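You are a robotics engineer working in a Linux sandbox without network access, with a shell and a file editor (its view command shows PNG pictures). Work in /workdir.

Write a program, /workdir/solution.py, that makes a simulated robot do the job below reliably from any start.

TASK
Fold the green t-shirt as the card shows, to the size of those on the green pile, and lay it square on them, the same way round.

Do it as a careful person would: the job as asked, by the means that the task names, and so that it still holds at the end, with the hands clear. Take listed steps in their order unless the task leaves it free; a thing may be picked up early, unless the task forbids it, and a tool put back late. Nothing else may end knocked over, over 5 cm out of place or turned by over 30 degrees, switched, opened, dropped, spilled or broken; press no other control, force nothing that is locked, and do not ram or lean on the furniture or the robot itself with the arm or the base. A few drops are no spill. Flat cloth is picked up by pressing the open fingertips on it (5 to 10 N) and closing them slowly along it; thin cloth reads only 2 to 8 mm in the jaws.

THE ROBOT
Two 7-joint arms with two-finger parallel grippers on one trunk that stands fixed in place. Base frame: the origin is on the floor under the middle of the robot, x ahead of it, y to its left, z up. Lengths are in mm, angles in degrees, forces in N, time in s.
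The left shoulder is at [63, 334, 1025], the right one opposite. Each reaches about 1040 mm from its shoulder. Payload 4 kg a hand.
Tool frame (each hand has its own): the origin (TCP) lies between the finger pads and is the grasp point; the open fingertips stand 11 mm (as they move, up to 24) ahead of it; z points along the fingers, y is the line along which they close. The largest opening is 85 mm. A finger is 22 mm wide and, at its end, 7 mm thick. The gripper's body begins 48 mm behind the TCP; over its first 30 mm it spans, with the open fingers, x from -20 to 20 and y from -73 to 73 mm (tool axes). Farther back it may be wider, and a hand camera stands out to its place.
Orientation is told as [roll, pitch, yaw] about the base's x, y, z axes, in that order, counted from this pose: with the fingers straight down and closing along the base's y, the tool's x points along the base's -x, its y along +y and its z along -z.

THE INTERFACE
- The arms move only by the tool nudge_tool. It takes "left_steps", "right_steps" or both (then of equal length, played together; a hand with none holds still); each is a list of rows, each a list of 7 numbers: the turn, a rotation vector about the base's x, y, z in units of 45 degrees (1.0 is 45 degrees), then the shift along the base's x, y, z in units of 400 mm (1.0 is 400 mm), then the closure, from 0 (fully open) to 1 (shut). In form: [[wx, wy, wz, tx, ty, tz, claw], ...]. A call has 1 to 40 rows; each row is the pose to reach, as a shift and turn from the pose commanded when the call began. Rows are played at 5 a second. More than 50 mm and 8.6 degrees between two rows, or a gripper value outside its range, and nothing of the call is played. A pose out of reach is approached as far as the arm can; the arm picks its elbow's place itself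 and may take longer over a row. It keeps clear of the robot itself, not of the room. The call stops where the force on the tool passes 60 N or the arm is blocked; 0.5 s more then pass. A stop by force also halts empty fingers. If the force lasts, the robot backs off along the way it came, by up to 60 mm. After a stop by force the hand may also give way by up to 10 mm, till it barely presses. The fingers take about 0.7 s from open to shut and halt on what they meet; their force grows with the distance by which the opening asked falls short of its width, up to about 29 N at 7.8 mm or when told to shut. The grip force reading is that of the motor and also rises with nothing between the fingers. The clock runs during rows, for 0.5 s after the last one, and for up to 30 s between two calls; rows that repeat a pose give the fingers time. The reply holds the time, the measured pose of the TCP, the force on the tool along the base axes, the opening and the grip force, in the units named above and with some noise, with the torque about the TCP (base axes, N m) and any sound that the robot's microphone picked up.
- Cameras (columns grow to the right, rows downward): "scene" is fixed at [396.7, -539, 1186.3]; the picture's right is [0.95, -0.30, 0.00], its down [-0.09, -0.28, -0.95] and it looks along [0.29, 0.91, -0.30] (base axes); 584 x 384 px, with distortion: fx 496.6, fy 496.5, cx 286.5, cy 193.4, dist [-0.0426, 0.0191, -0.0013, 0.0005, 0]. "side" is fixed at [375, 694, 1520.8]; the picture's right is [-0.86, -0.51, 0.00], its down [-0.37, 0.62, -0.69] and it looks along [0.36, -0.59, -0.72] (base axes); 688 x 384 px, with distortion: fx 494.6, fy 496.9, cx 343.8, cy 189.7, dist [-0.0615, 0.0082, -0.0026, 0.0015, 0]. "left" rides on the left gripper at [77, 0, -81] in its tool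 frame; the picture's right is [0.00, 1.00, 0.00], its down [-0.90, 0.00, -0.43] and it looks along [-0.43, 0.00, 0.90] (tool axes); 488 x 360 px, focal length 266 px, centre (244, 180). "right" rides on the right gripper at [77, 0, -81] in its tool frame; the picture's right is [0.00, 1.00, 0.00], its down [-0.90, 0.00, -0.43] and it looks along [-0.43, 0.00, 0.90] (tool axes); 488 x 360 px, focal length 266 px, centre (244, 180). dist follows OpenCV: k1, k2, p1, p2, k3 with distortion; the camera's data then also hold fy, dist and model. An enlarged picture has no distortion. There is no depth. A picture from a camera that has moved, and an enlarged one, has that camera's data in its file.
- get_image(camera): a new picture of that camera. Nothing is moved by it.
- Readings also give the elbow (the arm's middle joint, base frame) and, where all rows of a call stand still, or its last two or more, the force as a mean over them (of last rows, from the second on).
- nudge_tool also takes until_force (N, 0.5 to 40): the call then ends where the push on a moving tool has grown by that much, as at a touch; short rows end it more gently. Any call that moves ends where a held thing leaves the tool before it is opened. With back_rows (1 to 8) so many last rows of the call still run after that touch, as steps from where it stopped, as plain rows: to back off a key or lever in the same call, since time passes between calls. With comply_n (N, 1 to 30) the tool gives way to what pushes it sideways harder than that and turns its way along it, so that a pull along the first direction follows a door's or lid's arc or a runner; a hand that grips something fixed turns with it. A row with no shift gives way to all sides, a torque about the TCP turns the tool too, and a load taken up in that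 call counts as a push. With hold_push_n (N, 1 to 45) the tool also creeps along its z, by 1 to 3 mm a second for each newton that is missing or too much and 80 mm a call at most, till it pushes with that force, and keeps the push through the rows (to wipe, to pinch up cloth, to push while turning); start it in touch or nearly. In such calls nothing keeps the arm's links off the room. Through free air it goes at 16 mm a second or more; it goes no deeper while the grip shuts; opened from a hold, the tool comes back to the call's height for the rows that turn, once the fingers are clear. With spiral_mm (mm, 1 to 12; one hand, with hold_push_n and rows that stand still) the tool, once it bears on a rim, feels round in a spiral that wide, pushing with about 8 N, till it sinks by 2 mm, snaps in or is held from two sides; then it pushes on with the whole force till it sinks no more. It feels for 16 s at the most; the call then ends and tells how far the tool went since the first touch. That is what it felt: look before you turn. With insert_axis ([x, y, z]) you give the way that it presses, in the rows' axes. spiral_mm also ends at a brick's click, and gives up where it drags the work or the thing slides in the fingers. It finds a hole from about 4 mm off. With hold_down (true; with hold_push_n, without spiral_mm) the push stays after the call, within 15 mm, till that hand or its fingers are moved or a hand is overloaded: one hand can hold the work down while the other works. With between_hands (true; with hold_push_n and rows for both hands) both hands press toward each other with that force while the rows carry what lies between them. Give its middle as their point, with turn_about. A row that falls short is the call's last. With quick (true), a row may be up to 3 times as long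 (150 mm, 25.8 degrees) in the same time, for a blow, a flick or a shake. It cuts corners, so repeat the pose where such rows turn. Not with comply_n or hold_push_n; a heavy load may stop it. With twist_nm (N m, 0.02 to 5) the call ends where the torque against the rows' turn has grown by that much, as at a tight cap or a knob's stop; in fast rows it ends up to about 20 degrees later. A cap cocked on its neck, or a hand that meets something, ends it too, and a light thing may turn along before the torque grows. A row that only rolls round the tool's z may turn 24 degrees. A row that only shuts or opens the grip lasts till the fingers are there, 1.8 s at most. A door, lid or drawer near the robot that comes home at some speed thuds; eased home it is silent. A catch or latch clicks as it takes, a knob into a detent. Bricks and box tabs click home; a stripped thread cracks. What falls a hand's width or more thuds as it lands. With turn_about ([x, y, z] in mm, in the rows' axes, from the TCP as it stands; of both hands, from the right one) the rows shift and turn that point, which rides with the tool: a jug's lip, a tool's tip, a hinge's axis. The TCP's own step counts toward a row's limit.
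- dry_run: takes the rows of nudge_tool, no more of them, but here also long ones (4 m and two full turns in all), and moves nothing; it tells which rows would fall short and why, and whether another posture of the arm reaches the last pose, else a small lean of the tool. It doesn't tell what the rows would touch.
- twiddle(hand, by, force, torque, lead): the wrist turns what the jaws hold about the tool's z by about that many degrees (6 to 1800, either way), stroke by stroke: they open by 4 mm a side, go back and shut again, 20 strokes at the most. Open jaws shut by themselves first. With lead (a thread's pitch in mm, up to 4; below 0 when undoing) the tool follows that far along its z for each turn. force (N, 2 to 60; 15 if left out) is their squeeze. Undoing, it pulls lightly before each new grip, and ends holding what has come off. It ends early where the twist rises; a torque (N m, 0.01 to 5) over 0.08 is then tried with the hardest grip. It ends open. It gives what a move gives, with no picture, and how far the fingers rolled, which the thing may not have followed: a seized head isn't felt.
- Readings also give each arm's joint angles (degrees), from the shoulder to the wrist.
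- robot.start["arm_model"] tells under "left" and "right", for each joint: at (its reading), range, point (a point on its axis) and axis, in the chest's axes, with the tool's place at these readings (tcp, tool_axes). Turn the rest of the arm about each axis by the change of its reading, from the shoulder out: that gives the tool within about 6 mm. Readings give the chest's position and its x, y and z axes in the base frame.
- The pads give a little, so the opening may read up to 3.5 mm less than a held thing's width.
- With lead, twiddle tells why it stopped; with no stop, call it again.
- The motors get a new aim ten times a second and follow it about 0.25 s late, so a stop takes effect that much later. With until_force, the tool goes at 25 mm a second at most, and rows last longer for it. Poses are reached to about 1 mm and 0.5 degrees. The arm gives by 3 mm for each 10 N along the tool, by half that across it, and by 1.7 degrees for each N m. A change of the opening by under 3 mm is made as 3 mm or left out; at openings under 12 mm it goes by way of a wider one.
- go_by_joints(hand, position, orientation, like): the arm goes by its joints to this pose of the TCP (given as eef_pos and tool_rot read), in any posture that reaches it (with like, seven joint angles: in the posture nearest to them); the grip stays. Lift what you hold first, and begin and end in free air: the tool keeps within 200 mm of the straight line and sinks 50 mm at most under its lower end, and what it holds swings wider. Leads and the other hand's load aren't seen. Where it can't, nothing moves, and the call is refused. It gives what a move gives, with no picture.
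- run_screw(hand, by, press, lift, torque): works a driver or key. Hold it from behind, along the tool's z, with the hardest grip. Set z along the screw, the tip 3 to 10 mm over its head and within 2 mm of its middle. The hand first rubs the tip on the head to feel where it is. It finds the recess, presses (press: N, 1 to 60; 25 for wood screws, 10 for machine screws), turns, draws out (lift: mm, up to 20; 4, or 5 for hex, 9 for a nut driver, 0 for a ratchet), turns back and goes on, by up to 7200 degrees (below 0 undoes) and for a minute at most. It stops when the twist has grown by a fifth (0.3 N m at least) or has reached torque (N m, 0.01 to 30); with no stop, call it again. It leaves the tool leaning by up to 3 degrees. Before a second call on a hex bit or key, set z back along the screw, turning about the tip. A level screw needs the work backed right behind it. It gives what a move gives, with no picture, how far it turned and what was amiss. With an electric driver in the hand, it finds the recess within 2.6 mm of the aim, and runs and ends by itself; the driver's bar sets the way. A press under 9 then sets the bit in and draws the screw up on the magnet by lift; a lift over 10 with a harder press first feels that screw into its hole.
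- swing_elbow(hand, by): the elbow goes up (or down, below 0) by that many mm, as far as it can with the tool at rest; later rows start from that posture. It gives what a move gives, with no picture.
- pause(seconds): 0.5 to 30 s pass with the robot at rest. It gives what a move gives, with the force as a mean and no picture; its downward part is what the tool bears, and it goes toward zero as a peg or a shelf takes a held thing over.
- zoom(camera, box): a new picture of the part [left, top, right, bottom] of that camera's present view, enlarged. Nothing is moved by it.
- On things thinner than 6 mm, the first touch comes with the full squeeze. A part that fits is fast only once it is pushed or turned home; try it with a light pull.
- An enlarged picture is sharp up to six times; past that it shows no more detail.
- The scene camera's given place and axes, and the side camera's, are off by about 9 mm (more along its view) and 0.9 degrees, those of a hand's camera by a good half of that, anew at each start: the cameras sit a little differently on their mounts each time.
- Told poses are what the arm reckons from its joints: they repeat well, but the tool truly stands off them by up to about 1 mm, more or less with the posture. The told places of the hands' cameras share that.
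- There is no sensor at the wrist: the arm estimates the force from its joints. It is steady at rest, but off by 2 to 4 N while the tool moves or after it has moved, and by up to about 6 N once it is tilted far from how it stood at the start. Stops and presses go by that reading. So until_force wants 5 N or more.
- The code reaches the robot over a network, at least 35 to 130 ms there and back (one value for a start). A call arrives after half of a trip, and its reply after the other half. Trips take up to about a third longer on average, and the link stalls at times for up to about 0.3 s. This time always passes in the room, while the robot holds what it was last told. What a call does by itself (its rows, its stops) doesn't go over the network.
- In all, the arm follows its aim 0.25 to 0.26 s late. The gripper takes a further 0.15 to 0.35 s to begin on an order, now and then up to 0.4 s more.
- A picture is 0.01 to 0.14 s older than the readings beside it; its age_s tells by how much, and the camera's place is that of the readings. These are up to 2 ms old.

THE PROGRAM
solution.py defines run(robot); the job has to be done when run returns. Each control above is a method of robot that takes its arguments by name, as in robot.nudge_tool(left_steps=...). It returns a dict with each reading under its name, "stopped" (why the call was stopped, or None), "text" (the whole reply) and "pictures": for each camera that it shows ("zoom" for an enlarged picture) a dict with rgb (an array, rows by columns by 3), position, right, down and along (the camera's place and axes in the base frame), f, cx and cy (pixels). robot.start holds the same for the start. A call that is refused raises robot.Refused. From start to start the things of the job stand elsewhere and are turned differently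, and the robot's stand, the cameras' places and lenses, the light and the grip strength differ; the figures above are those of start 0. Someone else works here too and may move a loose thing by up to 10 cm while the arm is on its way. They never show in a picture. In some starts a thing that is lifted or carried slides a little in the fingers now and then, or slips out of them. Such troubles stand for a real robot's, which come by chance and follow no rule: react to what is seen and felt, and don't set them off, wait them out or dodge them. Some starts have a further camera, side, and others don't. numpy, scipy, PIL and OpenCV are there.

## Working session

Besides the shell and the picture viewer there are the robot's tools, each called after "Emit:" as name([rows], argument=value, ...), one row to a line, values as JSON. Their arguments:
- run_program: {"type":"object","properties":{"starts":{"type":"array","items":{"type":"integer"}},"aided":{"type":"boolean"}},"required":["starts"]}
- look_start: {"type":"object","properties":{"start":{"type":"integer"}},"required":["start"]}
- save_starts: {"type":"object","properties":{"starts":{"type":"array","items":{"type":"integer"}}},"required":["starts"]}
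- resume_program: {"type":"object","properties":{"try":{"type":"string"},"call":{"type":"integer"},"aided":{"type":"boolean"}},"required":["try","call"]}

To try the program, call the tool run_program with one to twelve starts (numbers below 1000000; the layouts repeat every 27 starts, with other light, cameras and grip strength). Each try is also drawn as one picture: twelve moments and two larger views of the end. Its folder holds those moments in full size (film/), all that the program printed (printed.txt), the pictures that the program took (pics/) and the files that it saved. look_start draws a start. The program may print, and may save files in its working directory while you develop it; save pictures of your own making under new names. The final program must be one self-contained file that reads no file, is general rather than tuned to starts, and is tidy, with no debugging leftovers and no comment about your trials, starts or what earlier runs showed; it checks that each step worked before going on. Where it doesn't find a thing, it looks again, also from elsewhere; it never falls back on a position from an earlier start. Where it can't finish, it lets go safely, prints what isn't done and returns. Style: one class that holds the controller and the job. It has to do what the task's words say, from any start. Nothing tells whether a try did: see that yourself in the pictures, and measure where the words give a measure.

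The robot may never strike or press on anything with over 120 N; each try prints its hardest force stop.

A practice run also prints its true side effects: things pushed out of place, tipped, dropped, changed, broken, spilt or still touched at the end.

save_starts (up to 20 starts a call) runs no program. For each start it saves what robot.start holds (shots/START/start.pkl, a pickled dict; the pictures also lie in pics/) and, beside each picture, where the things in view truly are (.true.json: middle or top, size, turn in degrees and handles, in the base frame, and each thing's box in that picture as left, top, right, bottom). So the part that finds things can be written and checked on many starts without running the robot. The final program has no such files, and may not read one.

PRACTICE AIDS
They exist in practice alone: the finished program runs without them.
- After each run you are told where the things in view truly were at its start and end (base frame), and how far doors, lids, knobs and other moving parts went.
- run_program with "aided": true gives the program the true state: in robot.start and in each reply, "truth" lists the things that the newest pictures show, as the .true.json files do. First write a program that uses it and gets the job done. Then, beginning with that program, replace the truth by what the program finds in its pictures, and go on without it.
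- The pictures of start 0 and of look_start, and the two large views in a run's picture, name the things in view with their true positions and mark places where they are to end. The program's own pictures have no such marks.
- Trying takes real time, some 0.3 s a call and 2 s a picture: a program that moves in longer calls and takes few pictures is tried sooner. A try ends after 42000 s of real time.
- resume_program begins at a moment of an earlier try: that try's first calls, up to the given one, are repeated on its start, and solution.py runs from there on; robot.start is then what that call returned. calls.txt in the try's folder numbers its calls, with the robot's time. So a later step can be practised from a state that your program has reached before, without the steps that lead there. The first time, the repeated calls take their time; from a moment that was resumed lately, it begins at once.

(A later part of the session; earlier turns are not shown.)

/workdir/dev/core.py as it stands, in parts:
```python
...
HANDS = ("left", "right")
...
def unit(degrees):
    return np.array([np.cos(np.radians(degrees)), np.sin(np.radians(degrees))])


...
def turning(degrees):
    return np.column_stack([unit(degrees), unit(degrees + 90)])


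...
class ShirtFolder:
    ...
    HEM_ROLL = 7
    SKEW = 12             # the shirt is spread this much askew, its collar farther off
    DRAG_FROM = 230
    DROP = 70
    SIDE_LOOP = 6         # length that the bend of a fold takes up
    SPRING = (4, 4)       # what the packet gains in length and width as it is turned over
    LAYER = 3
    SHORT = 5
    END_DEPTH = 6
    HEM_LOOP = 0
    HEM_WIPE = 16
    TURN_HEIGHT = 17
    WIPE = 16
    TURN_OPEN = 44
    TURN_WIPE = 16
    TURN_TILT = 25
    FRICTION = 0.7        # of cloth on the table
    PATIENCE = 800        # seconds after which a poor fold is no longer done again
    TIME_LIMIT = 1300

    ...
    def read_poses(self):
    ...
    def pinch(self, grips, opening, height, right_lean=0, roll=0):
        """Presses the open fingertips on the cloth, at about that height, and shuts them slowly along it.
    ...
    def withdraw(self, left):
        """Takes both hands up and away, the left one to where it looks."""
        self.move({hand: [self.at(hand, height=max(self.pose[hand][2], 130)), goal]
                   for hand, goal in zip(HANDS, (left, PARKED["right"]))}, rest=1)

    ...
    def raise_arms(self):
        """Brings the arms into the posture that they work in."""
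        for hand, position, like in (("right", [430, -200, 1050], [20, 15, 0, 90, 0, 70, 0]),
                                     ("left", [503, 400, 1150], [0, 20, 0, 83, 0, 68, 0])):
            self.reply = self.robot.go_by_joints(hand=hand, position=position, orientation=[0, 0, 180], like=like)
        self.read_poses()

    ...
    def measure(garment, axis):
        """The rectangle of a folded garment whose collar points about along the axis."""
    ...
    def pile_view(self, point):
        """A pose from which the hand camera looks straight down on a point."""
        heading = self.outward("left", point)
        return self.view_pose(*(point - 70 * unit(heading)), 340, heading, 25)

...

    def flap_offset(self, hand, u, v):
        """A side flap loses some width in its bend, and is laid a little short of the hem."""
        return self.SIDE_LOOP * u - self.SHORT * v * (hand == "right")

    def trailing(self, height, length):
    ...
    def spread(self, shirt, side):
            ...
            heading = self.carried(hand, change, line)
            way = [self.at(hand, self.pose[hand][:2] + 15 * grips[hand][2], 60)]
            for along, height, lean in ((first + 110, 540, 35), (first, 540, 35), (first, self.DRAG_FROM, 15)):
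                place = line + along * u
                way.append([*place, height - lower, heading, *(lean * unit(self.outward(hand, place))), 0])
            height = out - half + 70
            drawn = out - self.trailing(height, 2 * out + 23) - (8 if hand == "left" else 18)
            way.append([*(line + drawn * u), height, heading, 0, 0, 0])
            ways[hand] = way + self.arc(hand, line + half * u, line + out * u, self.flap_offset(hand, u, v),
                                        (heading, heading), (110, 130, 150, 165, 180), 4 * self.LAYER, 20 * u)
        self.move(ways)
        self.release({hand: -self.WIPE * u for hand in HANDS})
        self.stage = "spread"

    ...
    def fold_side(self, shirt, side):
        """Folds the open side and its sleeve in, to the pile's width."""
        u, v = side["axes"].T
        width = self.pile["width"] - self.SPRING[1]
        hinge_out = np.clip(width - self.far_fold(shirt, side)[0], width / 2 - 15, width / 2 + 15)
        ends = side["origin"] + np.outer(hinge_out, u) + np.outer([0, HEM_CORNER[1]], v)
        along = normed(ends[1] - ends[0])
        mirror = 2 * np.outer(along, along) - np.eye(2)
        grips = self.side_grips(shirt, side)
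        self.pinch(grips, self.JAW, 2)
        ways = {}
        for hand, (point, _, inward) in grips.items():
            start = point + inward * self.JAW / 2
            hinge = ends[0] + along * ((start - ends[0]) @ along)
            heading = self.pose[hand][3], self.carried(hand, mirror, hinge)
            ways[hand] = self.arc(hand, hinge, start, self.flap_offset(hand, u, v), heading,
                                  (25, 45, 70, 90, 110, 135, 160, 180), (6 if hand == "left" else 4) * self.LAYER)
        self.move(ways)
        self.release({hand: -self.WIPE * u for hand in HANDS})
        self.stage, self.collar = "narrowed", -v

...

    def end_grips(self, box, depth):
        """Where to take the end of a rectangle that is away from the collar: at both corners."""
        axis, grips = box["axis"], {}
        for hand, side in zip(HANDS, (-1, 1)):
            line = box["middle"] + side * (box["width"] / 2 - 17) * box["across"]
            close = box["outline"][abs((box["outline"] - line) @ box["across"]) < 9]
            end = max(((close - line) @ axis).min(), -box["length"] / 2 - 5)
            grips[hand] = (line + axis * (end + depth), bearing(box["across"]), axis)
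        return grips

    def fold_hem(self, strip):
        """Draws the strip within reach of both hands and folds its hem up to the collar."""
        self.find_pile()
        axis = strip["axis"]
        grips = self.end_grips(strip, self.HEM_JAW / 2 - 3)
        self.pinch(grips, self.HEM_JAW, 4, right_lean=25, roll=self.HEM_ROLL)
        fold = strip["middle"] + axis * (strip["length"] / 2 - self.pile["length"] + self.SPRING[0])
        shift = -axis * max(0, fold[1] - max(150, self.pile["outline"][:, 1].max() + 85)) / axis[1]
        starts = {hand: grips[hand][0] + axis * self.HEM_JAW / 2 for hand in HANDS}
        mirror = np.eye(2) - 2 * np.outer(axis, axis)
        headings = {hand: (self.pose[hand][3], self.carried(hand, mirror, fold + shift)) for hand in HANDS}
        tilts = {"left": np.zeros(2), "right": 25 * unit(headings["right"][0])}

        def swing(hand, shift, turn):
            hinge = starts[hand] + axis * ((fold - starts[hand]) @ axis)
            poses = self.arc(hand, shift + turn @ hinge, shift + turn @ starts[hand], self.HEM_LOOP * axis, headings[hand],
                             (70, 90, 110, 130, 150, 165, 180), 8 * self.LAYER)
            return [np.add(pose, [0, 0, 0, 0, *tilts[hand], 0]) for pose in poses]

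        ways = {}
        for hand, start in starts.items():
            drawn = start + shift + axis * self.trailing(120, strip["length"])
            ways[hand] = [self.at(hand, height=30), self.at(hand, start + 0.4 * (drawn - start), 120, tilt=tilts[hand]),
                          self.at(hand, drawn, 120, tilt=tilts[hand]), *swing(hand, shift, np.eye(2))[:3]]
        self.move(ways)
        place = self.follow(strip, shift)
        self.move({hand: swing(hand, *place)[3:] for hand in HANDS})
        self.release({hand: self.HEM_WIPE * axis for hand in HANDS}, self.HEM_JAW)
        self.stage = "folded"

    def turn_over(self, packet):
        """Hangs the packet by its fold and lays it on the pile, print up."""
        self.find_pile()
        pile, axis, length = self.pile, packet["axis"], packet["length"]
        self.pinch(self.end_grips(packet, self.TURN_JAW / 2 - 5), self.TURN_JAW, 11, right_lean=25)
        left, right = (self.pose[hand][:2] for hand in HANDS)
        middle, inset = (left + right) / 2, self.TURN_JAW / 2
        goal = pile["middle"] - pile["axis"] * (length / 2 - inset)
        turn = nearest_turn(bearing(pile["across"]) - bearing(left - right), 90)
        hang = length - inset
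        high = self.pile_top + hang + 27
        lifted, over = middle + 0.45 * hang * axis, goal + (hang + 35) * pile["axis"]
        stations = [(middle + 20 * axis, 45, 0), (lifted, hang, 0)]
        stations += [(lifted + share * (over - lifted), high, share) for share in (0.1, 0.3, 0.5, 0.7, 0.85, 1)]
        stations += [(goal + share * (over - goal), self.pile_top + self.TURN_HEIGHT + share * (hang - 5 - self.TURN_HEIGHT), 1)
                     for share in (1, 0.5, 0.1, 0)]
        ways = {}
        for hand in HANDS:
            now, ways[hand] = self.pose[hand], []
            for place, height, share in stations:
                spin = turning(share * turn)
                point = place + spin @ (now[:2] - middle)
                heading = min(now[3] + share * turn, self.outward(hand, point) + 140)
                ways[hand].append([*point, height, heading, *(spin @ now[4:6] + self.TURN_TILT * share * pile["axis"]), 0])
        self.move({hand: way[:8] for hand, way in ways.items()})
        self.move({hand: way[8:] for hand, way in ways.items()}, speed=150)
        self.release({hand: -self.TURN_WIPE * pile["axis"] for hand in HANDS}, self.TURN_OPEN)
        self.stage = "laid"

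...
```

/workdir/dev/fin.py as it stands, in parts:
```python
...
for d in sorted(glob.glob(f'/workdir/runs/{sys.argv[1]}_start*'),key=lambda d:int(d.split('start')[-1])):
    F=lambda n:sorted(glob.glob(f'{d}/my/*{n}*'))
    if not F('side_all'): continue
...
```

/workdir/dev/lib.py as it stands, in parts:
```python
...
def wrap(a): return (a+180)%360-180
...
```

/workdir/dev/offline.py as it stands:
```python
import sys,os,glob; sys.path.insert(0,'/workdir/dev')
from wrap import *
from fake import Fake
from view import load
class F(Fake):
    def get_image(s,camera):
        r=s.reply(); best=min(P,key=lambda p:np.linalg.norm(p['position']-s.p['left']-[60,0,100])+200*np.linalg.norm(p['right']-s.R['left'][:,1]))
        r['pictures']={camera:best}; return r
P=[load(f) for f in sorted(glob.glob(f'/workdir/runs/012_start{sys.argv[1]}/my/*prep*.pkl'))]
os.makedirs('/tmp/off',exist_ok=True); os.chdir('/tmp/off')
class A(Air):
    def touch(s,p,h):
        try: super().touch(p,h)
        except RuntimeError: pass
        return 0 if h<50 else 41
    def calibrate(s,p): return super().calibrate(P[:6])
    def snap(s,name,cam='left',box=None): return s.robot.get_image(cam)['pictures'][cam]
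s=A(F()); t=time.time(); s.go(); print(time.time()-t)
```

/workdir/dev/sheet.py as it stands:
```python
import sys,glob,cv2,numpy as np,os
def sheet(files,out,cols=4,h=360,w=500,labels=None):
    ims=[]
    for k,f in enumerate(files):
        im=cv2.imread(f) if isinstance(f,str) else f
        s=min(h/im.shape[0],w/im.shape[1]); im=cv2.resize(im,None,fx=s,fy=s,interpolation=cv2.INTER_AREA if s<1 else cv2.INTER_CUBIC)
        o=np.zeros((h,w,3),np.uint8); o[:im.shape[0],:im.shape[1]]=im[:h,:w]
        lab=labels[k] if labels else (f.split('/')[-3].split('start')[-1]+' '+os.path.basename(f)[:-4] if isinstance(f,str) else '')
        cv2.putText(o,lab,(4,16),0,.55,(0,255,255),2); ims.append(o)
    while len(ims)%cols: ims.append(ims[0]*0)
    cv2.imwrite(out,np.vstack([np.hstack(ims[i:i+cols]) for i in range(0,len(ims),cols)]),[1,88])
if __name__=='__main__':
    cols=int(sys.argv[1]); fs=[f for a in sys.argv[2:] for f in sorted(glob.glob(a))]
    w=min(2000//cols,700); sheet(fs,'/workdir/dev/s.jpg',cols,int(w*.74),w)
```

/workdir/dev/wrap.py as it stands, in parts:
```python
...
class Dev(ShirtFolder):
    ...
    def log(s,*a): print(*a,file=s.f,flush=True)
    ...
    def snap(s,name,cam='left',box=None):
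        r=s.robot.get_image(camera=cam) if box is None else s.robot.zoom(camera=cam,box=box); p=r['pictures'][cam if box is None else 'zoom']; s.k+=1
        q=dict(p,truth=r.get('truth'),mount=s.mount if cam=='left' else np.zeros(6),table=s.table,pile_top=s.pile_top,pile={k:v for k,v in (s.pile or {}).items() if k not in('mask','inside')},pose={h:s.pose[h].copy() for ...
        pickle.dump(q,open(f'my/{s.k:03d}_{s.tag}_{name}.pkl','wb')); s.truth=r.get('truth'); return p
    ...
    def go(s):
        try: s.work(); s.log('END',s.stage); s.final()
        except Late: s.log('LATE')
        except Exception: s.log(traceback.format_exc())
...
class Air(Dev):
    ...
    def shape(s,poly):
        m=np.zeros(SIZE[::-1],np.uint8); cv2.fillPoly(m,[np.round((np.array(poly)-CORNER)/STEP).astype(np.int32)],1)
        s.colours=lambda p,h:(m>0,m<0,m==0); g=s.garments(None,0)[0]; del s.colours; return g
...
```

```bash
cd /workdir; python3 - <<'E'
s=open('dev/core.py').read()
def rep(a,b,n=1):
    global s
    assert s.count(a)==n,(a,s.count(a)); s=s.replace(a,b)
rep("    HEM_WIPE = 16\n","    HEM_WIPE = 26\n    HEM_INSET = 17\n    TURN_INSET = 30\n    TURN_LEAN = 30\n    TURN_SPEED = 235\n    NEAR_LOOP = 19\n")
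rep("    WIPE = 16\n","    WIPE = 22\n")
rep("    END_DEPTH = 6\n","    END_DEPTH = 5\n")
rep('''    def flap_offset(self, hand, u, v):
        """A side flap loses some width in its bend, and is laid a little short of the hem."""
        return self.SIDE_LOOP * u - self.SHORT * v * (hand == "right")
''','''    def flap_offset(self, hand, bend, v):
        """A side flap loses some width in its bend, and is laid a little short of the hem."""
        return bend - self.SHORT * v * (hand == "right")
''')
rep("line + out * u, self.flap_offset(hand, u, v),","line + out * u, self.flap_offset(hand, self.SIDE_LOOP * u, v),")
rep("start, self.flap_offset(hand, u, v), heading,","start, self.flap_offset(hand, self.NEAR_LOOP * u, v), heading,")
rep("def end_grips(self, box, depth):","def end_grips(self, box, depth, inset):")
rep('(box["width"] / 2 - 17)','(box["width"] / 2 - inset)')
rep("self.end_grips(strip, self.HEM_JAW / 2 - 3)","self.end_grips(strip, self.HEM_JAW / 2 - 3, self.HEM_INSET)")
rep("self.pinch(self.end_grips(packet, self.TURN_JAW / 2 - 5), self.TURN_JAW, 11, right_lean=25)",
    "self.pinch(self.end_grips(packet, self.TURN_JAW / 2 - 5, self.TURN_INSET), self.TURN_JAW, 11, self.TURN_LEAN)")
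rep("self.move({hand: way[:8] for hand, way in ways.items()})","self.move({hand: way[:8] for hand, way in ways.items()}, self.TURN_SPEED)")
rep('tilts = {"left": np.zeros(2), "right": 25 * unit(headings["right"][0])}','tilts = {"left": np.zeros(2), "right": 30 * unit(headings["right"][0])}')
open('dev/core.py','w').write(s)
w=open('dev/wrap.py').read()
w+='''
class Twice(Lenient):
    """lenient first, then a forced redo (strict) with an injected slip"""
    second=False; slip=None
    def lies_ready(s,g,d): return Dev.lies_ready(s,g,d) if s.second else super().lies_ready(g,d)
    def folded_to(s,g,l): return Dev.folded_to(s,g,l) if s.second else super().folded_to(g,l)
    def misfit(s):
        x=Dev.misfit(s); s.final()
        if s.second: return 0
        s.second=True; return 99
    def move(s,ways,*a,**k):
        r=super().move(ways,*a,**k)
        if s.tag=='turn' and all(s.pose[h][6]==0 and s.pose[h][2]>200 for h in HANDS): s.snap('hang','scene')
        return r
    def play(s,rows,**o):
        if s.second and s.slip and s.tag==s.slip[0] and not o:
            h=s.slip[1]
            if h in rows and len(rows[h])>s.slip[2]+6 and s.pose[h][6]==0:
                rows={k:[np.array(r) for r in v] for k,v in rows.items()}
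                for r in rows[h][s.slip[2]:s.slip[2]+4]: r[6]=40
                s.log('INJECT',s.slip); s.slip=None
        return super().play(rows,**o)
'''
open('dev/wrap.py','w').write(w)
E
cat > solution.py <<'E'
import sys; sys.path.insert(0,'/workdir/dev')
from wrap import *
class A(Air):
    def find_pile(s,*a): pass
    def final(s): pass
    def work(s):
        k=int(os.getcwd().split('start')[-1])
        s.raise_arms(); s.table=740+75; s.read_poses(); s.pile_top=41; s.edge=495; s.mount=np.zeros(6)
        def rect(c,ang,l,w): return s.measure(s.shape([np.array(c)+turning(ang)@(a*l/2,b*w/2) for a,b in((1,1),(1,-1),(-1,-1),(-1,1))]),unit(ang))
        s.TURN_INSET,s.TURN_LEAN=[(42,36),(30,30),(48,40)][k%3]
        s.pile=rect(*[((681,-117),33),((677,-82),-31)][k//3%2],220,180)
        s.withdraw(s.pile_view(s.pile['middle']))
        try: s.turn_over(rect((705,280),80,222,176))
        except RuntimeError as e: s.log('TROUBLE',e)
def run(robot):
    A(robot).go()
E
```

```text
(no output)
```

Emit:
run_program(starts=[0,1,2,3,4,5], aided=true)

```text
start 0: the program ran to its end; ended at 46 s after 15 calls; force stops 0; side effects: none; picture: runs/016_start0/film.png
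truly, at the start (base frame, mm): green t-shirt middle [652.0, 174.0, 766.0], its own corners (two of the hem, then the upper outer ends) [[670.0, 167.0, 741.0], [636.0, 225.0, 741.0], [614.0, 261.0, 745.0], [719.0, 101.0, 741.0]], the middle of its top edge [652.0, 289.0, 741.0], 24% lying open; folded green t-shirt middle [664.0, -128.0, 771.0], turned -84.0 degrees; folded green t-shirt middle [676.0, -120.0, 750.0], turned -87.0 degrees
truly, at the end (base frame, mm): green t-shirt middle [652.0, 174.0, 766.0], its own corners (two of the hem, then the upper outer ends) [[670.0, 167.0, 741.0], [636.0, 225.0, 741.0], [614.0, 261.0, 745.0], [719.0, 101.0, 741.0]], the middle of its top edge [652.0, 289.0, 741.0], 24% lying open; folded green t-shirt middle [664.0, -128.0, 771.0], turned -84.0 degrees; folded green t-shirt middle [676.0, -120.0, 750.0], turned -87.0 degrees

start 1: the program ran to its end; ended at 47 s after 15 calls; force stops 0; side effects: none; picture: runs/016_start1/film.png
truly, at the start (base frame, mm): green t-shirt middle [652.0, 174.0, 766.0], its own corners (two of the hem, then the upper outer ends) [[670.0, 167.0, 741.0], [636.0, 225.0, 741.0], [614.0, 261.0, 745.0], [719.0, 101.0, 741.0]], the middle of its top edge [651.0, 289.0, 741.0], 24% lying open; folded green t-shirt middle [646.0, -72.0, 771.0], turned -84.0 degrees; folded green t-shirt middle [658.0, -63.0, 750.0], turned -86.0 degrees
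truly, at the end (base frame, mm): green t-shirt middle [652.0, 174.0, 766.0], its own corners (two of the hem, then the upper outer ends) [[670.0, 167.0, 741.0], [636.0, 225.0, 741.0], [614.0, 261.0, 745.0], [719.0, 101.0, 741.0]], the middle of its top edge [651.0, 289.0, 741.0], 24% lying open; folded green t-shirt middle [646.0, -72.0, 771.0], turned -84.0 degrees; folded green t-shirt middle [658.0, -63.0, 750.0], turned -86.0 degrees

start 2: the program ran to its end; ended at 46 s after 15 calls; force stops 0; side effects: none; picture: runs/016_start2/film.png
truly, at the start (base frame, mm): green t-shirt middle [652.0, 174.0, 766.0], its own corners (two of the hem, then the upper outer ends) [[670.0, 167.0, 741.0], [636.0, 225.0, 741.0], [614.0, 261.0, 745.0], [719.0, 101.0, 741.0]], the middle of its top edge [652.0, 289.0, 741.0], 24% lying open; folded green t-shirt middle [689.0, -126.0, 771.0], turned -75.0 degrees; folded green t-shirt middle [698.0, -113.0, 750.0], turned -77.0 degrees
truly, at the end (base frame, mm): green t-shirt middle [652.0, 174.0, 766.0], its own corners (two of the hem, then the upper outer ends) [[670.0, 167.0, 741.0], [636.0, 225.0, 741.0], [614.0, 261.0, 745.0], [719.0, 101.0, 741.0]], the middle of its top edge [652.0, 289.0, 741.0], 24% lying open; folded green t-shirt middle [689.0, -126.0, 771.0], turned -75.0 degrees; folded green t-shirt middle [698.0, -113.0, 750.0], turned -77.0 degrees

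start 3: the program ran to its end; ended at 47 s after 15 calls; force stops 0; side effects: none; picture: runs/016_start3/film.png
truly, at the start (base frame, mm): green t-shirt middle [652.0, 174.0, 766.0], its own corners (two of the hem, then the upper outer ends) [[670.0, 167.0, 741.0], [636.0, 225.0, 741.0], [614.0, 261.0, 745.0], [719.0, 101.0, 741.0]], the middle of its top edge [652.0, 289.0, 741.0], 24% lying open; folded green t-shirt middle [647.0, -111.0, 771.0], turned -96.0 degrees; folded green t-shirt middle [657.0, -114.0, 750.0], turned -99.0 degrees
truly, at the end (base frame, mm): green t-shirt middle [652.0, 174.0, 766.0], its own corners (two of the hem, then the upper outer ends) [[670.0, 167.0, 741.0], [636.0, 225.0, 741.0], [614.0, 261.0, 745.0], [719.0, 101.0, 741.0]], the middle of its top edge [652.0, 289.0, 741.0], 24% lying open; folded green t-shirt middle [647.0, -111.0, 771.0], turned -96.0 degrees; folded green t-shirt middle [657.0, -114.0, 750.0], turned -99.0 degrees; folding card middle [973.0, 150.0, 873.0], turned -103.0 degrees

start 4: the program ran to its end; ended at 47 s after 15 calls; force stops 0; side effects: none; picture: runs/016_start4/film.png
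truly, at the start (base frame, mm): green t-shirt middle [652.0, 174.0, 766.0], its own corners (two of the hem, then the upper outer ends) [[670.0, 167.0, 741.0], [636.0, 225.0, 741.0], [614.0, 261.0, 745.0], [719.0, 101.0, 741.0]], the middle of its top edge [652.0, 289.0, 741.0], 24% lying open; folded green t-shirt middle [658.0, -120.0, 771.0], turned -95.0 degrees; folded green t-shirt middle [668.0, -122.0, 750.0], turned -98.0 degrees
truly, at the end (base frame, mm): green t-shirt middle [652.0, 174.0, 766.0], its own corners (two of the hem, then the upper outer ends) [[670.0, 167.0, 741.0], [636.0, 225.0, 741.0], [614.0, 261.0, 745.0], [719.0, 101.0, 741.0]], the middle of its top edge [652.0, 289.0, 741.0], 24% lying open; folded green t-shirt middle [658.0, -120.0, 771.0], turned -95.0 degrees; folded green t-shirt middle [668.0, -122.0, 750.0], turned -98.0 degrees

start 5: the program ran to its end; ended at 48 s after 15 calls; force stops 0; side effects: none; picture: runs/016_start5/film.png
truly, at the start (base frame, mm): green t-shirt middle [652.0, 174.0, 766.0], its own corners (two of the hem, then the upper outer ends) [[670.0, 167.0, 741.0], [636.0, 225.0, 741.0], [614.0, 261.0, 745.0], [719.0, 101.0, 741.0]], the middle of its top edge [652.0, 289.0, 741.0], 24% lying open; folded green t-shirt middle [734.0, -88.0, 771.0], turned -77.0 degrees; folded green t-shirt middle [744.0, -75.0, 750.0], turned -79.0 degrees
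truly, at the end (base frame, mm): green t-shirt middle [652.0, 174.0, 766.0], its own corners (two of the hem, then the upper outer ends) [[670.0, 167.0, 741.0], [636.0, 225.0, 741.0], [614.0, 261.0, 745.0], [719.0, 101.0, 741.0]], the middle of its top edge [652.0, 289.0, 741.0], 24% lying open; folded green t-shirt middle [734.0, -88.0, 771.0], turned -77.0 degrees; folded green t-shirt middle [744.0, -75.0, 750.0], turned -79.0 degrees
```

```bash
cd /workdir; for k in 0 1 2 3 4 5; do echo "== $k"; grep -E "^  #|TROUBLE|Trace|Error" runs/016_start$k/log.txt | cut -c1-330 | sed -E 's/real=[0-9]+ //; s/ o[0-9.]+//g' | sed -n '3p;6,8p'; done
```

```text
== 0
  #6 t=28.8 l:[734.0, 178.9, 10.5, -10.2, 0.7, -0.1] F[0.4, 0.4, -0.5] j7=-19.4 r:[643.3, 193.6, 10.8, -9.9, 35.6, -6.2] F[1.0, -1.6, 1.3] j7=-77.2 
  #11 t=39.2 l:[780.4, 2.1, 269.5, 115.2, 39.0, 5.6] F[-1.1, 0.8, 0.5] j7=-161.5 r:[830.1, -76.0, 269.2, 123.0, 20.6, 50.9] F[1.9, -0.2, 0.3] j7=111.1 
  #12 t=42.2 l:[581.2, -126.7, 58.0, 98.5, 20.9, 14.4] F[-0.1, 1.0, -1.5] j7=-168.0 r:[631.4, -203.9, 58.4, 122.6, 0.9, 44.1] F[1.1, 1.3, -0.3] j7=112.4 
  #15 t=43.9 l:[580.8, -126.9, 58.8, 98.4, 20.8, 14.3] F[-0.7, 0.5, 0.4] j7=-167.0 r:[630.9, -204.2, 58.3, 122.7, 0.7, 43.9] F[1.6, 0.9, -1.6] j7=112.1 
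== 1
  #6 t=29.3 l:[746.4, 175.6, 10.8, -9.7, 3.9, -0.7] F[1.0, 1.1, 0.1] j7=-22.1 r:[630.8, 196.3, 10.3, -9.8, 30.7, -5.5] F[-0.6, -0.5, 0.6] j7=-71.7 
  #11 t=40.2 l:[773.6, 13.5, 269.1, 115.6, 37.8, 8.1] F[2.1, 1.7, 0.1] j7=-162.1 r:[836.9, -85.8, 269.8, 123.3, 22.7, 46.3] F[0.0, 4.8, 0.2] j7=112.7 
  #12 t=43.9 l:[573.1, -116.5, 58.6, 98.7, 18.8, 17.0] F[1.2, 2.0, -0.1] j7=-167.8 r:[638.7, -213.9, 57.8, 123.2, 1.7, 39.8] F[0.6, 2.1, 1.6] j7=117.7 
  #15 t=45.7 l:[573.0, -116.5, 59.0, 98.6, 18.9, 16.9] F[0.7, 2.0, -0.2] j7=-167.1 r:[637.7, -215.5, 57.2, 123.2, 1.7, 39.9] F[2.1, 3.3, 0.4] j7=117.5 
== 2
  #6 t=29.2 l:[728.9, 179.3, 11.1, -9.8, 0.1, -0.1] F[-0.2, 1.1, 0.3] j7=-20.7 r:[648.1, 193.1, 10.7, -10.1, 39.4, -7.1] F[0.1, -1.0, 0.5] j7=-81.7 
  #11 t=39.5 l:[783.4, -1.1, 270.4, 115.0, 39.9, 4.8] F[-0.6, 1.0, 2.0] j7=-163.0 r:[827.6, -70.2, 269.4, 123.2, 19.3, 54.3] F[1.3, 0.3, 1.2] j7=110.6 
  #12 t=42.5 l:[584.0, -131.4, 57.3, 98.7, 20.4, 13.7] F[-0.1, 0.1, 0.5] j7=-167.5 r:[628.0, -200.5, 57.7, 122.4, -0.4, 47.4] F[0.1, -1.0, 0.1] j7=108.7 
  #15 t=44.2 l:[582.7, -131.7, 57.6, 98.4, 20.3, 13.6] F[-0.9, 0.9, -0.1] j7=-166.9 r:[629.0, -201.0, 58.2, 122.3, -0.4, 47.4] F[0.9, -0.3, -0.5] j7=108.4 
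== 3
  #6 t=28.6 l:[734.6, 178.3, 11.9, -9.7, 1.3, -0.1] F[-0.7, 0.0, -1.0] j7=-20.6 r:[643.0, 194.2, 11.5, -9.8, 35.5, -6.1] F[-0.2, 2.8, 2.3] j7=-76.5 
  #11 t=39.3 l:[827.9, -116.5, 269.7, 59.1, 40.9, -23.0] F[-3.2, -0.2, -1.3] j7=-106.3 r:[779.7, -197.2, 270.7, 59.2, 39.2, 19.0] F[-1.3, 2.4, 1.7] j7=43.4 
  #12 t=43.2 l:[623.9, 1.9, 58.1, 59.5, 21.6, -12.6] F[-1.5, -0.2, -0.2] j7=-133.5 r:[576.4, -76.5, 57.2, 59.5, 39.1, 18.7] F[-0.6, 3.9, 1.0] j7=22.6 
  #15 t=45.6 l:[623.6, 2.4, 58.1, 59.3, 21.5, -12.7] F[-2.4, -0.4, -0.5] j7=-132.3 r:[576.2, -76.6, 57.4, 59.5, 39.1, 18.7] F[0.5, 2.4, 1.5] j7=22.5 
== 4
  #6 t=29.7 l:[746.2, 176.1, 10.9, -10.2, 4.0, -0.6] F[0.9, 0.5, 1.9] j7=-21.8 r:[630.3, 196.1, 10.6, -10.3, 30.6, -5.7] F[0.7, 1.0, -1.4] j7=-72.4 
  #11 t=39.8 l:[834.3, -105.4, 270.0, 58.3, 42.6, -20.8] F[0.3, 0.4, -1.0] j7=-107.5 r:[773.5, -209.4, 270.1, 58.2, 36.7, 15.8] F[0.6, 1.5, -3.0] j7=44.2 
  #12 t=43.6 l:[631.2, 12.5, 57.8, 58.7, 23.6, -9.3] F[0.7, -0.5, 0.1] j7=-136.8 r:[569.9, -86.9, 58.1, 58.3, 36.4, 15.7] F[2.3, 1.6, -2.9] j7=16.5 
  #15 t=46.0 l:[631.6, 13.5, 57.9, 58.6, 23.7, -9.2] F[1.3, -0.7, 0.0] j7=-135.6 r:[569.4, -85.8, 58.1, 58.3, 36.4, 15.8] F[0.8, 1.2, -2.2] j7=16.5 
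== 5
  #6 t=28.7 l:[728.5, 178.9, 11.4, -10.0, 0.0, 0.1] F[0.4, 0.9, 0.4] j7=-20.8 r:[648.3, 194.4, 11.1, -10.0, 39.5, -7.0] F[0.3, 0.2, 0.8] j7=-81.4 
  #11 t=39.6 l:[825.1, -123.7, 269.5, 59.4, 40.4, -24.4] F[-0.2, -0.1, 1.2] j7=-107.6 r:[782.7, -191.5, 270.0, 59.0, 42.0, 21.4] F[1.6, -1.1, 1.2] j7=40.1 
  #12 t=43.4 l:[621.9, -1.7, 58.6, 59.4, 21.4, -12.8] F[-0.3, 0.9, 0.7] j7=-134.8 r:[579.9, -71.6, 58.7, 59.6, 41.6, 21.7] F[0.3, -1.0, 1.3] j7=26.9 
  #15 t=45.8 l:[622.0, -0.5, 58.5, 59.4, 21.2, -13.0] F[0.0, 0.6, 0.0] j7=-133.5 r:[579.3, -71.8, 59.3, 59.7, 41.5, 21.7] F[0.5, -0.6, 0.4] j7=26.8 
```

```bash
cd /workdir; cp dev/core.py dev/core_017.py
cat > solution.py <<'E'
import sys; sys.path.insert(0,'/workdir/dev')
from wrap import *
# TURN_INSET TURN_LEAN TURN_JAW HEM_INSET TURN_SPEED
V=[(30,30,44,17,235),(42,36,44,17,235),(30,30,54,17,235),(42,36,54,17,235),(30,30,44,30,235),(42,36,44,30,235),
   (30,30,54,30,235),(42,36,54,30,235),(48,40,48,24,235),(36,33,48,24,130),(17,25,54,24,235),(42,36,48,24,130)]
S=[None,('stretch','right',6),('spread','left',14),None,('spread','right',14),('stretch','left',6),None,('off','left',12),None,('side','left',3),None,None]
def run(robot):
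    s=Twice(robot); s.cap=150; k=int(os.getcwd().split('start')[-1])-27; v=V[k%12]
    s.TURN_INSET,s.TURN_LEAN,s.TURN_JAW,s.HEM_INSET,s.TURN_SPEED=v; s.TURN_OPEN=max(44,s.TURN_JAW-4); s.slip=S[k%12]; s.log('VARIANT',v,s.slip); s.go()
E
python3 dev/offline.py 2; grep -E "TROUBLE|Trace|Error|END" /tmp/off/log.txt
```

```text
5.101047515869141
END shaken
```

Emit:
run_program(starts=[27,28,29,30,31,32,33,34,35,36,37,38], aided=true)

```text
start 27: the program ran to its end; ended at 456 s after 226 calls; force stops 0; side effects: club tee is still touched; picture: runs/017_start27/film.png
truly, at the start (base frame, mm): green t-shirt middle [652.0, 174.0, 766.0], its own corners (two of the hem, then the upper outer ends) [[670.0, 167.0, 741.0], [636.0, 225.0, 741.0], [614.0, 261.0, 745.0], [719.0, 101.0, 741.0]], the middle of its top edge [652.0, 289.0, 741.0], 24% lying open; folded green t-shirt middle [664.0, -128.0, 771.0], turned -84.0 degrees; folded green t-shirt middle [676.0, -120.0, 750.0], turned -87.0 degrees
truly, at the end (base frame, mm): green t-shirt middle [745.0, 506.0, 748.0], its own corners (two of the hem, then the upper outer ends) [[730.0, 292.0, 766.0], [661.0, 311.0, 755.0], [810.0, 604.0, 765.0], [718.0, 626.0, 750.0]], the middle of its top edge [779.0, 698.0, 742.0], 50% lying open; folding card middle [969.0, 293.0, 873.0], turned -86.0 degrees; folded green t-shirt middle [676.0, -120.0, 750.0], turned -87.0 degrees; folded green t-shirt middle [664.0, -128.0, 771.0], turned -84.0 degrees

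start 28: the program ran to its end; ended at 1285 s after 432 calls; force stops 0; side effects: none; picture: runs/017_start28/film.png
truly, at the start (base frame, mm): green t-shirt middle [652.0, 174.0, 766.0], its own corners (two of the hem, then the upper outer ends) [[670.0, 167.0, 741.0], [636.0, 225.0, 741.0], [614.0, 261.0, 745.0], [719.0, 101.0, 741.0]], the middle of its top edge [652.0, 289.0, 741.0], 24% lying open; folded green t-shirt middle [646.0, -72.0, 771.0], turned -84.0 degrees; folded green t-shirt middle [658.0, -63.0, 750.0], turned -86.0 degrees
truly, at the end (base frame, mm): green t-shirt middle [632.0, -78.0, 794.0], its own corners (two of the hem, then the upper outer ends) [[737.0, -8.0, 787.0], [749.0, -121.0, 798.0], [645.0, -35.0, 789.0], [668.0, -128.0, 802.0]], the middle of its top edge [743.0, -72.0, 794.0], 28% lying open; folded green t-shirt middle [646.0, -72.0, 771.0], turned -84.0 degrees; folded green t-shirt middle [658.0, -63.0, 750.0], turned -86.0 degrees
Looking again: a hand fell short of its way
Looking again: a hand fell short of its way
Looking again: a hand fell short of its way
Looking again: a hand fell short of its way
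Looking again: a hand fell short of its way
Looking again: a hand fell short of its way
Looking again: a hand fell short of its way
Looking again: a hand fell short of its way
Looking again: a hand fell short of its way
Looking again: a hand fell short of its way
Looking again: a hand fell short of its way
Looking again: a hand fell short of its way
Looking again: a hand fell short of its way
Looking again: a hand fell short of its way
Looking again: a hand fell short of its way
Looking again: a hand fell short of its way
Looking again: a hand fell short of its way
Looking again: a hand fell short of its way
Looking again: a hand fell short of its way
Looking again: a hand fell short of its way
Looking again: a hand fell short of its way
Looking again: a hand fell short of its way
Looking again: a hand fell short of its way
Looking again: a hand fell short of its way
Looking again: a hand fell short of its way
Looking again: a hand fell short of its way
Looking again: a hand fell short of its way
Looking again: a hand fell short of its way
Looking again: a hand fell short of its way
Looking again: a hand fell short of its way
Looking again: a hand fell short of its way
Looking again: a hand fell short of its way
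Looking again: a hand fell short of its way
Looking again: a hand fell short of its way
Looking again: a hand fell short of its way
Looking again: a hand fell short of its way
Looking again: a hand fell short of its way
Looking again: a hand fell short of its way
Looking again: a hand fell short of its way
Looking again: a hand fell short of its way
Looking again: a hand fell short of its way
Looking again: a hand fell short of its way
Looking again: a hand fell short of its way
Not done: the shirt is not folded and laid on the pile.

start 29: the program ran to its end; ended at 440 s after 207 calls; force stops 0; side effects: club tee is still touched; picture: runs/017_start29/film.png
truly, at the start (base frame, mm): green t-shirt middle [652.0, 174.0, 766.0], its own corners (two of the hem, then the upper outer ends) [[670.0, 167.0, 741.0], [636.0, 225.0, 741.0], [614.0, 261.0, 745.0], [719.0, 101.0, 741.0]], the middle of its top edge [651.0, 289.0, 741.0], 24% lying open; folded green t-shirt middle [689.0, -125.0, 771.0], turned -75.0 degrees; folded green t-shirt middle [698.0, -113.0, 750.0], turned -77.0 degrees
truly, at the end (base frame, mm): green t-shirt middle [682.0, 503.0, 757.0], its own corners (two of the hem, then the upper outer ends) [[629.0, 433.0, 742.0], [742.0, 264.0, 742.0], [709.0, 422.0, 743.0], [639.0, 711.0, 741.0]], the middle of its top edge [591.0, 536.0, 756.0], 37% lying open; folding card middle [1021.0, 289.0, 873.0], turned -97.0 degrees; folded green t-shirt middle [698.0, -113.0, 750.0], turned -77.0 degrees; folded green t-shirt middle [689.0, -125.0, 771.0], turned -75.0 degrees

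start 30: the program ran to its end; ended at 433 s after 218 calls; force stops 0; side effects: club tee is still touched; picture: runs/017_start30/film.png
truly, at the start (base frame, mm): green t-shirt middle [652.0, 174.0, 766.0], its own corners (two of the hem, then the upper outer ends) [[670.0, 167.0, 741.0], [636.0, 225.0, 741.0], [614.0, 261.0, 745.0], [719.0, 101.0, 741.0]], the middle of its top edge [651.0, 289.0, 741.0], 24% lying open; folded green t-shirt middle [647.0, -111.0, 771.0], turned -96.0 degrees; folded green t-shirt middle [657.0, -114.0, 750.0], turned -99.0 degrees
truly, at the end (base frame, mm): green t-shirt middle [701.0, 280.0, 754.0], its own corners (two of the hem, then the upper outer ends) [[755.0, 377.0, 750.0], [680.0, 399.0, 744.0], [755.0, 260.0, 759.0], [651.0, 319.0, 746.0]], the middle of its top edge [716.0, 380.0, 742.0], 22% lying open; folding card middle [973.0, 151.0, 873.0], turned -103.0 degrees; folded green t-shirt middle [657.0, -114.0, 750.0], turned -99.0 degrees; folded green t-shirt middle [647.0, -111.0, 771.0], turned -96.0 degrees

start 31: the program ran to its end; ended at 442 s after 210 calls; force stops 0; side effects: club tee is still touched; picture: runs/017_start31/film.png
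truly, at the start (base frame, mm): green t-shirt middle [652.0, 174.0, 766.0], its own corners (two of the hem, then the upper outer ends) [[670.0, 167.0, 741.0], [636.0, 225.0, 741.0], [614.0, 261.0, 745.0], [719.0, 101.0, 741.0]], the middle of its top edge [651.0, 289.0, 741.0], 24% lying open; folded green t-shirt middle [658.0, -120.0, 771.0], turned -95.0 degrees; folded green t-shirt middle [668.0, -122.0, 750.0], turned -98.0 degrees
truly, at the end (base frame, mm): green t-shirt middle [662.0, 302.0, 756.0], its own corners (two of the hem, then the upper outer ends) [[584.0, 185.0, 753.0], [578.0, 202.0, 748.0], [621.0, 374.0, 742.0], [626.0, 296.0, 741.0]], the middle of its top edge [707.0, 487.0, 753.0], 35% lying open; folded green t-shirt middle [668.0, -122.0, 750.0], turned -98.0 degrees; folded green t-shirt middle [658.0, -120.0, 771.0], turned -95.0 degrees; folding card middle [1039.0, 217.0, 873.0], turned -94.0 degrees
Looking again: stopped in row 10 (left hand): the held thing left the tool; the commanded pose is now the measured one

start 32: the program ran to its end; ended at 430 s after 202 calls; force stops 0; side effects: club tee is still touched; picture: runs/017_start32/film.png
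truly, at the start (base frame, mm): green t-shirt middle [652.0, 174.0, 766.0], its own corners (two of the hem, then the upper outer ends) [[670.0, 167.0, 741.0], [636.0, 225.0, 741.0], [614.0, 261.0, 745.0], [719.0, 101.0, 741.0]], the middle of its top edge [651.0, 289.0, 741.0], 24% lying open; folded green t-shirt middle [734.0, -87.0, 771.0], turned -77.0 degrees; folded green t-shirt middle [744.0, -75.0, 750.0], turned -79.0 degrees
truly, at the end (base frame, mm): green t-shirt middle [777.0, 350.0, 754.0], its own corners (two of the hem, then the upper outer ends) [[868.0, 595.0, 744.0], [650.0, 457.0, 742.0], [807.0, 148.0, 749.0], [746.0, 303.0, 741.0]], the middle of its top edge [743.0, 214.0, 742.0], 38% lying open; folded green t-shirt middle [744.0, -75.0, 750.0], turned -79.0 degrees; folding card middle [1055.0, 140.0, 873.0], turned -91.0 degrees; folded green t-shirt middle [734.0, -87.0, 771.0], turned -77.0 degrees
Looking again: a hand holds no cloth

start 33: the program ran to its end; ended at 453 s after 220 calls; force stops 0; side effects: club tee is still touched; picture: runs/017_start33/film.png
truly, at the start (base frame, mm): green t-shirt middle [652.0, 174.0, 766.0], its own corners (two of the hem, then the upper outer ends) [[670.0, 167.0, 741.0], [636.0, 225.0, 741.0], [614.0, 261.0, 745.0], [719.0, 101.0, 741.0]], the middle of its top edge [651.0, 289.0, 741.0], 24% lying open; folded green t-shirt middle [688.0, -105.0, 771.0], turned -81.0 degrees; folded green t-shirt middle [699.0, -94.0, 750.0], turned -84.0 degrees
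truly, at the end (base frame, mm): green t-shirt middle [837.0, -87.0, 944.0], its own corners (two of the hem, then the upper outer ends) [[832.0, -65.0, 826.0], [836.0, -121.0, 818.0], [835.0, -39.0, 935.0], [854.0, -131.0, 920.0]], the middle of its top edge [861.0, -87.0, 838.0], 8% lying open; folded green t-shirt middle [688.0, -105.0, 771.0], turned -81.0 degrees; folded green t-shirt middle [699.0, -94.0, 750.0], turned -84.0 degrees; folding card middle [1047.0, 192.0, 873.0], turned -82.0 degrees

start 34: the program ran to its end; ended at 451 s after 210 calls; force stops 0; side effects: club tee is still touched; picture: runs/017_start34/film.png
truly, at the start (base frame, mm): green t-shirt middle [652.0, 174.0, 766.0], its own corners (two of the hem, then the upper outer ends) [[670.0, 167.0, 741.0], [636.0, 225.0, 741.0], [614.0, 261.0, 745.0], [719.0, 101.0, 741.0]], the middle of its top edge [652.0, 289.0, 741.0], 24% lying open; folded green t-shirt middle [655.0, -141.0, 771.0], turned -85.0 degrees; folded green t-shirt middle [667.0, -134.0, 750.0], turned -88.0 degrees
truly, at the end (base frame, mm): green t-shirt middle [676.0, 473.0, 761.0], its own corners (two of the hem, then the upper outer ends) [[617.0, 243.0, 770.0], [627.0, 467.0, 742.0], [758.0, 607.0, 742.0], [645.0, 496.0, 741.0]], the middle of its top edge [657.0, 595.0, 754.0], 30% lying open; folding card middle [1006.0, 211.0, 873.0], turned -84.0 degrees; folded green t-shirt middle [667.0, -134.0, 750.0], turned -88.0 degrees; folded green t-shirt middle [655.0, -141.0, 771.0], turned -85.0 degrees
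Looking again: a hand holds no cloth

start 35: the program ran to its end; ended at 440 s after 211 calls; force stops 0; side effects: club tee is still touched; picture: runs/017_start35/film.png
truly, at the start (base frame, mm): green t-shirt middle [652.0, 174.0, 766.0], its own corners (two of the hem, then the upper outer ends) [[670.0, 167.0, 741.0], [636.0, 225.0, 741.0], [614.0, 261.0, 745.0], [719.0, 101.0, 741.0]], the middle of its top edge [652.0, 289.0, 741.0], 24% lying open; folded green t-shirt middle [708.0, -83.0, 771.0], turned -68.0 degrees; folded green t-shirt middle [716.0, -75.0, 750.0], turned -71.0 degrees
truly, at the end (base frame, mm): green t-shirt middle [714.0, 515.0, 746.0], its own corners (two of the hem, then the upper outer ends) [[722.0, 297.0, 756.0], [570.0, 318.0, 751.0], [548.0, 658.0, 757.0], [714.0, 625.0, 751.0]], the middle of its top edge [777.0, 701.0, 742.0], 74% lying open; folded green t-shirt middle [716.0, -75.0, 750.0], turned -71.0 degrees; folded green t-shirt middle [708.0, -83.0, 771.0], turned -68.0 degrees; folding card middle [1023.0, 332.0, 873.0], turned -74.0 degrees

start 36: the program ran to its end; ended at 466 s after 226 calls; force stops 0; side effects: club tee is still touched; picture: runs/017_start36/film.png
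truly, at the start (base frame, mm): green t-shirt middle [652.0, 174.0, 766.0], its own corners (two of the hem, then the upper outer ends) [[670.0, 167.0, 741.0], [636.0, 225.0, 741.0], [614.0, 261.0, 745.0], [719.0, 101.0, 741.0]], the middle of its top edge [651.0, 289.0, 741.0], 24% lying open; folded green t-shirt middle [683.0, -143.0, 771.0], turned -72.0 degrees; folded green t-shirt middle [692.0, -132.0, 750.0], turned -75.0 degrees
truly, at the end (base frame, mm): green t-shirt middle [721.0, 514.0, 747.0], its own corners (two of the hem, then the upper outer ends) [[733.0, 296.0, 746.0], [647.0, 319.0, 766.0], [631.0, 606.0, 780.0], [718.0, 631.0, 752.0]], the middle of its top edge [793.0, 696.0, 742.0], 65% lying open; folding card middle [1062.0, 332.0, 873.0], turned -86.0 degrees
Looking again: a hand holds no cloth

start 37: the program ran to its end; ended at 445 s after 221 calls; force stops 0; side effects: club tee is still touched; picture: runs/017_start37/film.png
truly, at the start (base frame, mm): green t-shirt middle [652.0, 174.0, 766.0], its own corners (two of the hem, then the upper outer ends) [[670.0, 167.0, 741.0], [636.0, 225.0, 741.0], [614.0, 261.0, 745.0], [719.0, 101.0, 741.0]], the middle of its top edge [651.0, 289.0, 741.0], 24% lying open; folded green t-shirt middle [714.0, -120.0, 771.0], turned -97.0 degrees; folded green t-shirt middle [724.0, -123.0, 750.0], turned -100.0 degrees
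truly, at the end (base frame, mm): green t-shirt middle [756.0, 375.0, 749.0], its own corners (two of the hem, then the upper outer ends) [[836.0, 563.0, 762.0], [799.0, 373.0, 754.0], [816.0, 159.0, 756.0], [572.0, 518.0, 749.0]], the middle of its top edge [633.0, 271.0, 749.0], 60% lying open

start 38: the program ran to its end; ended at 438 s after 220 calls; force stops 0; side effects: club tee is still touched; picture: runs/017_start38/film.png
truly, at the start (base frame, mm): green t-shirt middle [652.0, 174.0, 766.0], its own corners (two of the hem, then the upper outer ends) [[670.0, 167.0, 741.0], [636.0, 225.0, 741.0], [614.0, 261.0, 745.0], [719.0, 101.0, 741.0]], the middle of its top edge [652.0, 289.0, 741.0], 24% lying open; folded green t-shirt middle [660.0, -104.0, 771.0], turned -74.0 degrees
truly, at the end (base frame, mm): green t-shirt middle [803.0, -67.0, 930.0], its own corners (two of the hem, then the upper outer ends) [[785.0, -37.0, 814.0], [805.0, -92.0, 816.0], [796.0, -29.0, 922.0], [828.0, -104.0, 902.0]], the middle of its top edge [826.0, -61.0, 815.0], 8% lying open; folded green t-shirt middle [660.0, -104.0, 771.0], turned -74.0 degrees; folded green t-shirt middle [670.0, -93.0, 750.0], turned -76.0 degrees; folding card middle [988.0, 137.0, 873.0], turned -107.0 degrees
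```

```bash
cd /workdir
sed -i "s|F=lambda n:sorted(glob.glob(f'{d}/my/\*{n}\*'))|fin=sorted(glob.glob(f'{d}/my/*final_final*')); lim=fin[0] if fin else 'z'*99 if False else (fin[0] if fin else d+'/my/999')\n    F=lambda n:[f for f in sorted(glob.glob(f'{d}/my/*{n}*')) if f<lim]|" dev/fin.py; python3 dev/fin.py 017; for k in $(seq 27 38); do echo $k $(grep -h -E "VARIANT|MISFIT" runs/017_start$k/log.txt | cut -c1-48 | sed 's/{.*//') $(awk '/== turn_over/{f=1} f' runs/017_start$k/log.txt | grep -E "^  #" | sed -n '5,7p' | grep -oE " o[0-9.]+" | paste -sd' '); done; python3 dev/st.py 017 turn_zoom 0 4 pile
```

```text
27 far [85. 93.] strip(near,far) top[97, -82] mid[94, -86] hem[89, -88] | gap 60,94 z37 -> 102,76 z34 top[103, -94] foot[87, -90] ends 105,-118 neck[92.  1.]
28 far [87. 97.] strip(near,far) top[95, -83] mid[90, -92] hem[83, -89] | gap 60,101 z43 -> 114,97 z35 top[93, -105] foot[86, -90] ends 110,-113 neck[ 95. -11.]
29 far [81. 89.] strip(near,far) top[90, -78] mid[88, -85] hem[90, -80] | gap 53,99 z38 -> 99,103 z37 top[85, -93] foot[85, -86] ends 101,-117 neck[87.  3.]
30 far [100. 114.] strip(near,far) top[73, -98] mid[74, -106] hem[74, -108] | gap 62,112 z36 -> 136,116 z35 top[102, -97] foot[85, -90] ends 102,-119 neck[ 91. -18.]
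31 far [90. 84.] strip(near,far) top[84, -86] mid[87, -86] hem[89, -81] | gap 55,118 z45 -> 92,108 z39 top[89, -92] foot[84, -87] ends 101,-117 neck[ 84. -15.]
32 far [102.  82.] strip(near,far) top[78, -94] mid[87, -93] hem[95, -74] | gap 83,108 z45 -> 120,102 z36 top[86, -100] foot[84, -92] ends 105,-119 neck[ 94. -21.]
33 far [ 83. 104.] strip(near,far) top[91, -81] mid[84, -90] hem[88, -97] | gap 64,101 z40 -> 136,85 z36 top[104, -90] foot[86, -87] ends 119,-111 neck[102.  11.]
34 far [76. 95.] strip(near,far) top[104, -73] mid[96, -87] hem[86, -87] | gap 50,72 z43 -> 78,82 z41 top[93, -87] foot[86, -95] ends 109,-116 neck[91. 21.]
35 far [104.  81.] strip(near,far) top[78, -94] mid[85, -92] hem[94, -76] | gap 70,116 z42 -> 96,124 z40 top[87, -98] foot[85, -87] ends 107,-115 neck[ 95. -31.]
36 far [87. 92.] strip(near,far) top[93, -83] mid[90, -88] hem[88, -86] | gap 63,93 z44 -> 118,82 z36 top[98, -102] foot[92, -89] ends 101,-120 neck[93.  6.]
37 far [106. 104.] strip(near,far) top[63, -110] mid[68, -109] hem[74, -97] | gap 43,100 z43 -> 78,93 z41 top[86, -97] foot[83, -89] ends 102,-121 neck[ 72. -24.]
38 far [69. 95.] strip(near,far) top[100, -62] mid[93, -79] hem[85, -83] | gap 48,95 z43 -> 106,102 z45 top[88, -98] foot[85, -83] ends 101,-115 neck[84. -5.]
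27 VARIANT (30, 30, 44, 17, 235) None MISFIT 14.5 o7.6 o7.2 o7.2 o6.5 o7.2 o6.5
28 VARIANT (42, 36, 44, 17, 235) ('stretch', 'right MISFIT 15.8 MISFIT 16.1 MISFIT 16.2 MISFIT 16.4 MISFIT 16.2 MISFIT 16.2 MISFIT 16.0 MISFIT 16.2 MISFIT 16.2 MISFIT 16.2 MISFIT 16.3 MISFIT 16.2 MISFIT 16.5 MISFIT 16.5 MISFIT 16.2 MISFIT 16.0 MISFIT 16.5 MISFIT 16.5 MISFIT 16.2 MISFIT 16.2 MISFIT 16.2 MISFIT 16.2 MISFIT 16.7 MISFIT 16.2 MISFIT 16.5 MISFIT 15.9 MISFIT 16.2 MISFIT 16.5 MISFIT 16.2 MISFIT 16.2 MISFIT 15.7 MISFIT 16.5 MISFIT 16.5 MISFIT 16.2 MISFIT 16.0 MISFIT 16.2 MISFIT 16.2 MISFIT 15.8 MISFIT 16.0 MISFIT 15.7 MISFIT 16.2 MISFIT 16.2 MISFIT 16.2 o6.7 o7.6 o6.3 o6.3 o6.3 o6.7
29 VARIANT (30, 30, 54, 17, 235) ('spread', 'left', MISFIT 11.8 o8.5 o7.5 o8.0 o6.8 o8.0 o6.8
30 VARIANT (42, 36, 54, 17, 235) None MISFIT 21.5 o7.5 o8.0 o7.2 o7.2 o7.2 o7.5
31 VARIANT (30, 30, 44, 30, 235) ('spread', 'right' MISFIT 14.9 o8.4 o7.6 o7.2 o7.2 o7.2 o7.2
32 VARIANT (42, 36, 44, 30, 235) ('stretch', 'left' MISFIT 22.0 o8.0 o6.9 o7.6 o6.4 o7.6 o6.4
33 VARIANT (30, 30, 54, 30, 235) None MISFIT 14.4 o8.4 o6.8 o7.6 o6.4 o7.6 o6.4
34 VARIANT (42, 36, 54, 30, 235) ('off', 'left', 12 MISFIT 16.3 o8.0 o7.7 o7.7 o7.2 o7.7 o7.2
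35 VARIANT (48, 40, 48, 24, 235) None MISFIT 25.1 o8.2 o7.0 o6.6 o6.2 o6.6 o6.2
36 VARIANT (36, 33, 48, 24, 130) ('side', 'left', 3 MISFIT 14.3 o8.2 o7.3 o7.6 o6.9 o7.6 o6.9
37 VARIANT (17, 25, 54, 24, 235) None MISFIT 91.6 o8.8 o8.1 o8.1 o7.5 o8.1 o7.5
38 VARIANT (42, 36, 48, 24, 130) None MISFIT 10.4 o8.0 o7.2 o7.2 o6.8 o7.2 o6.8
```

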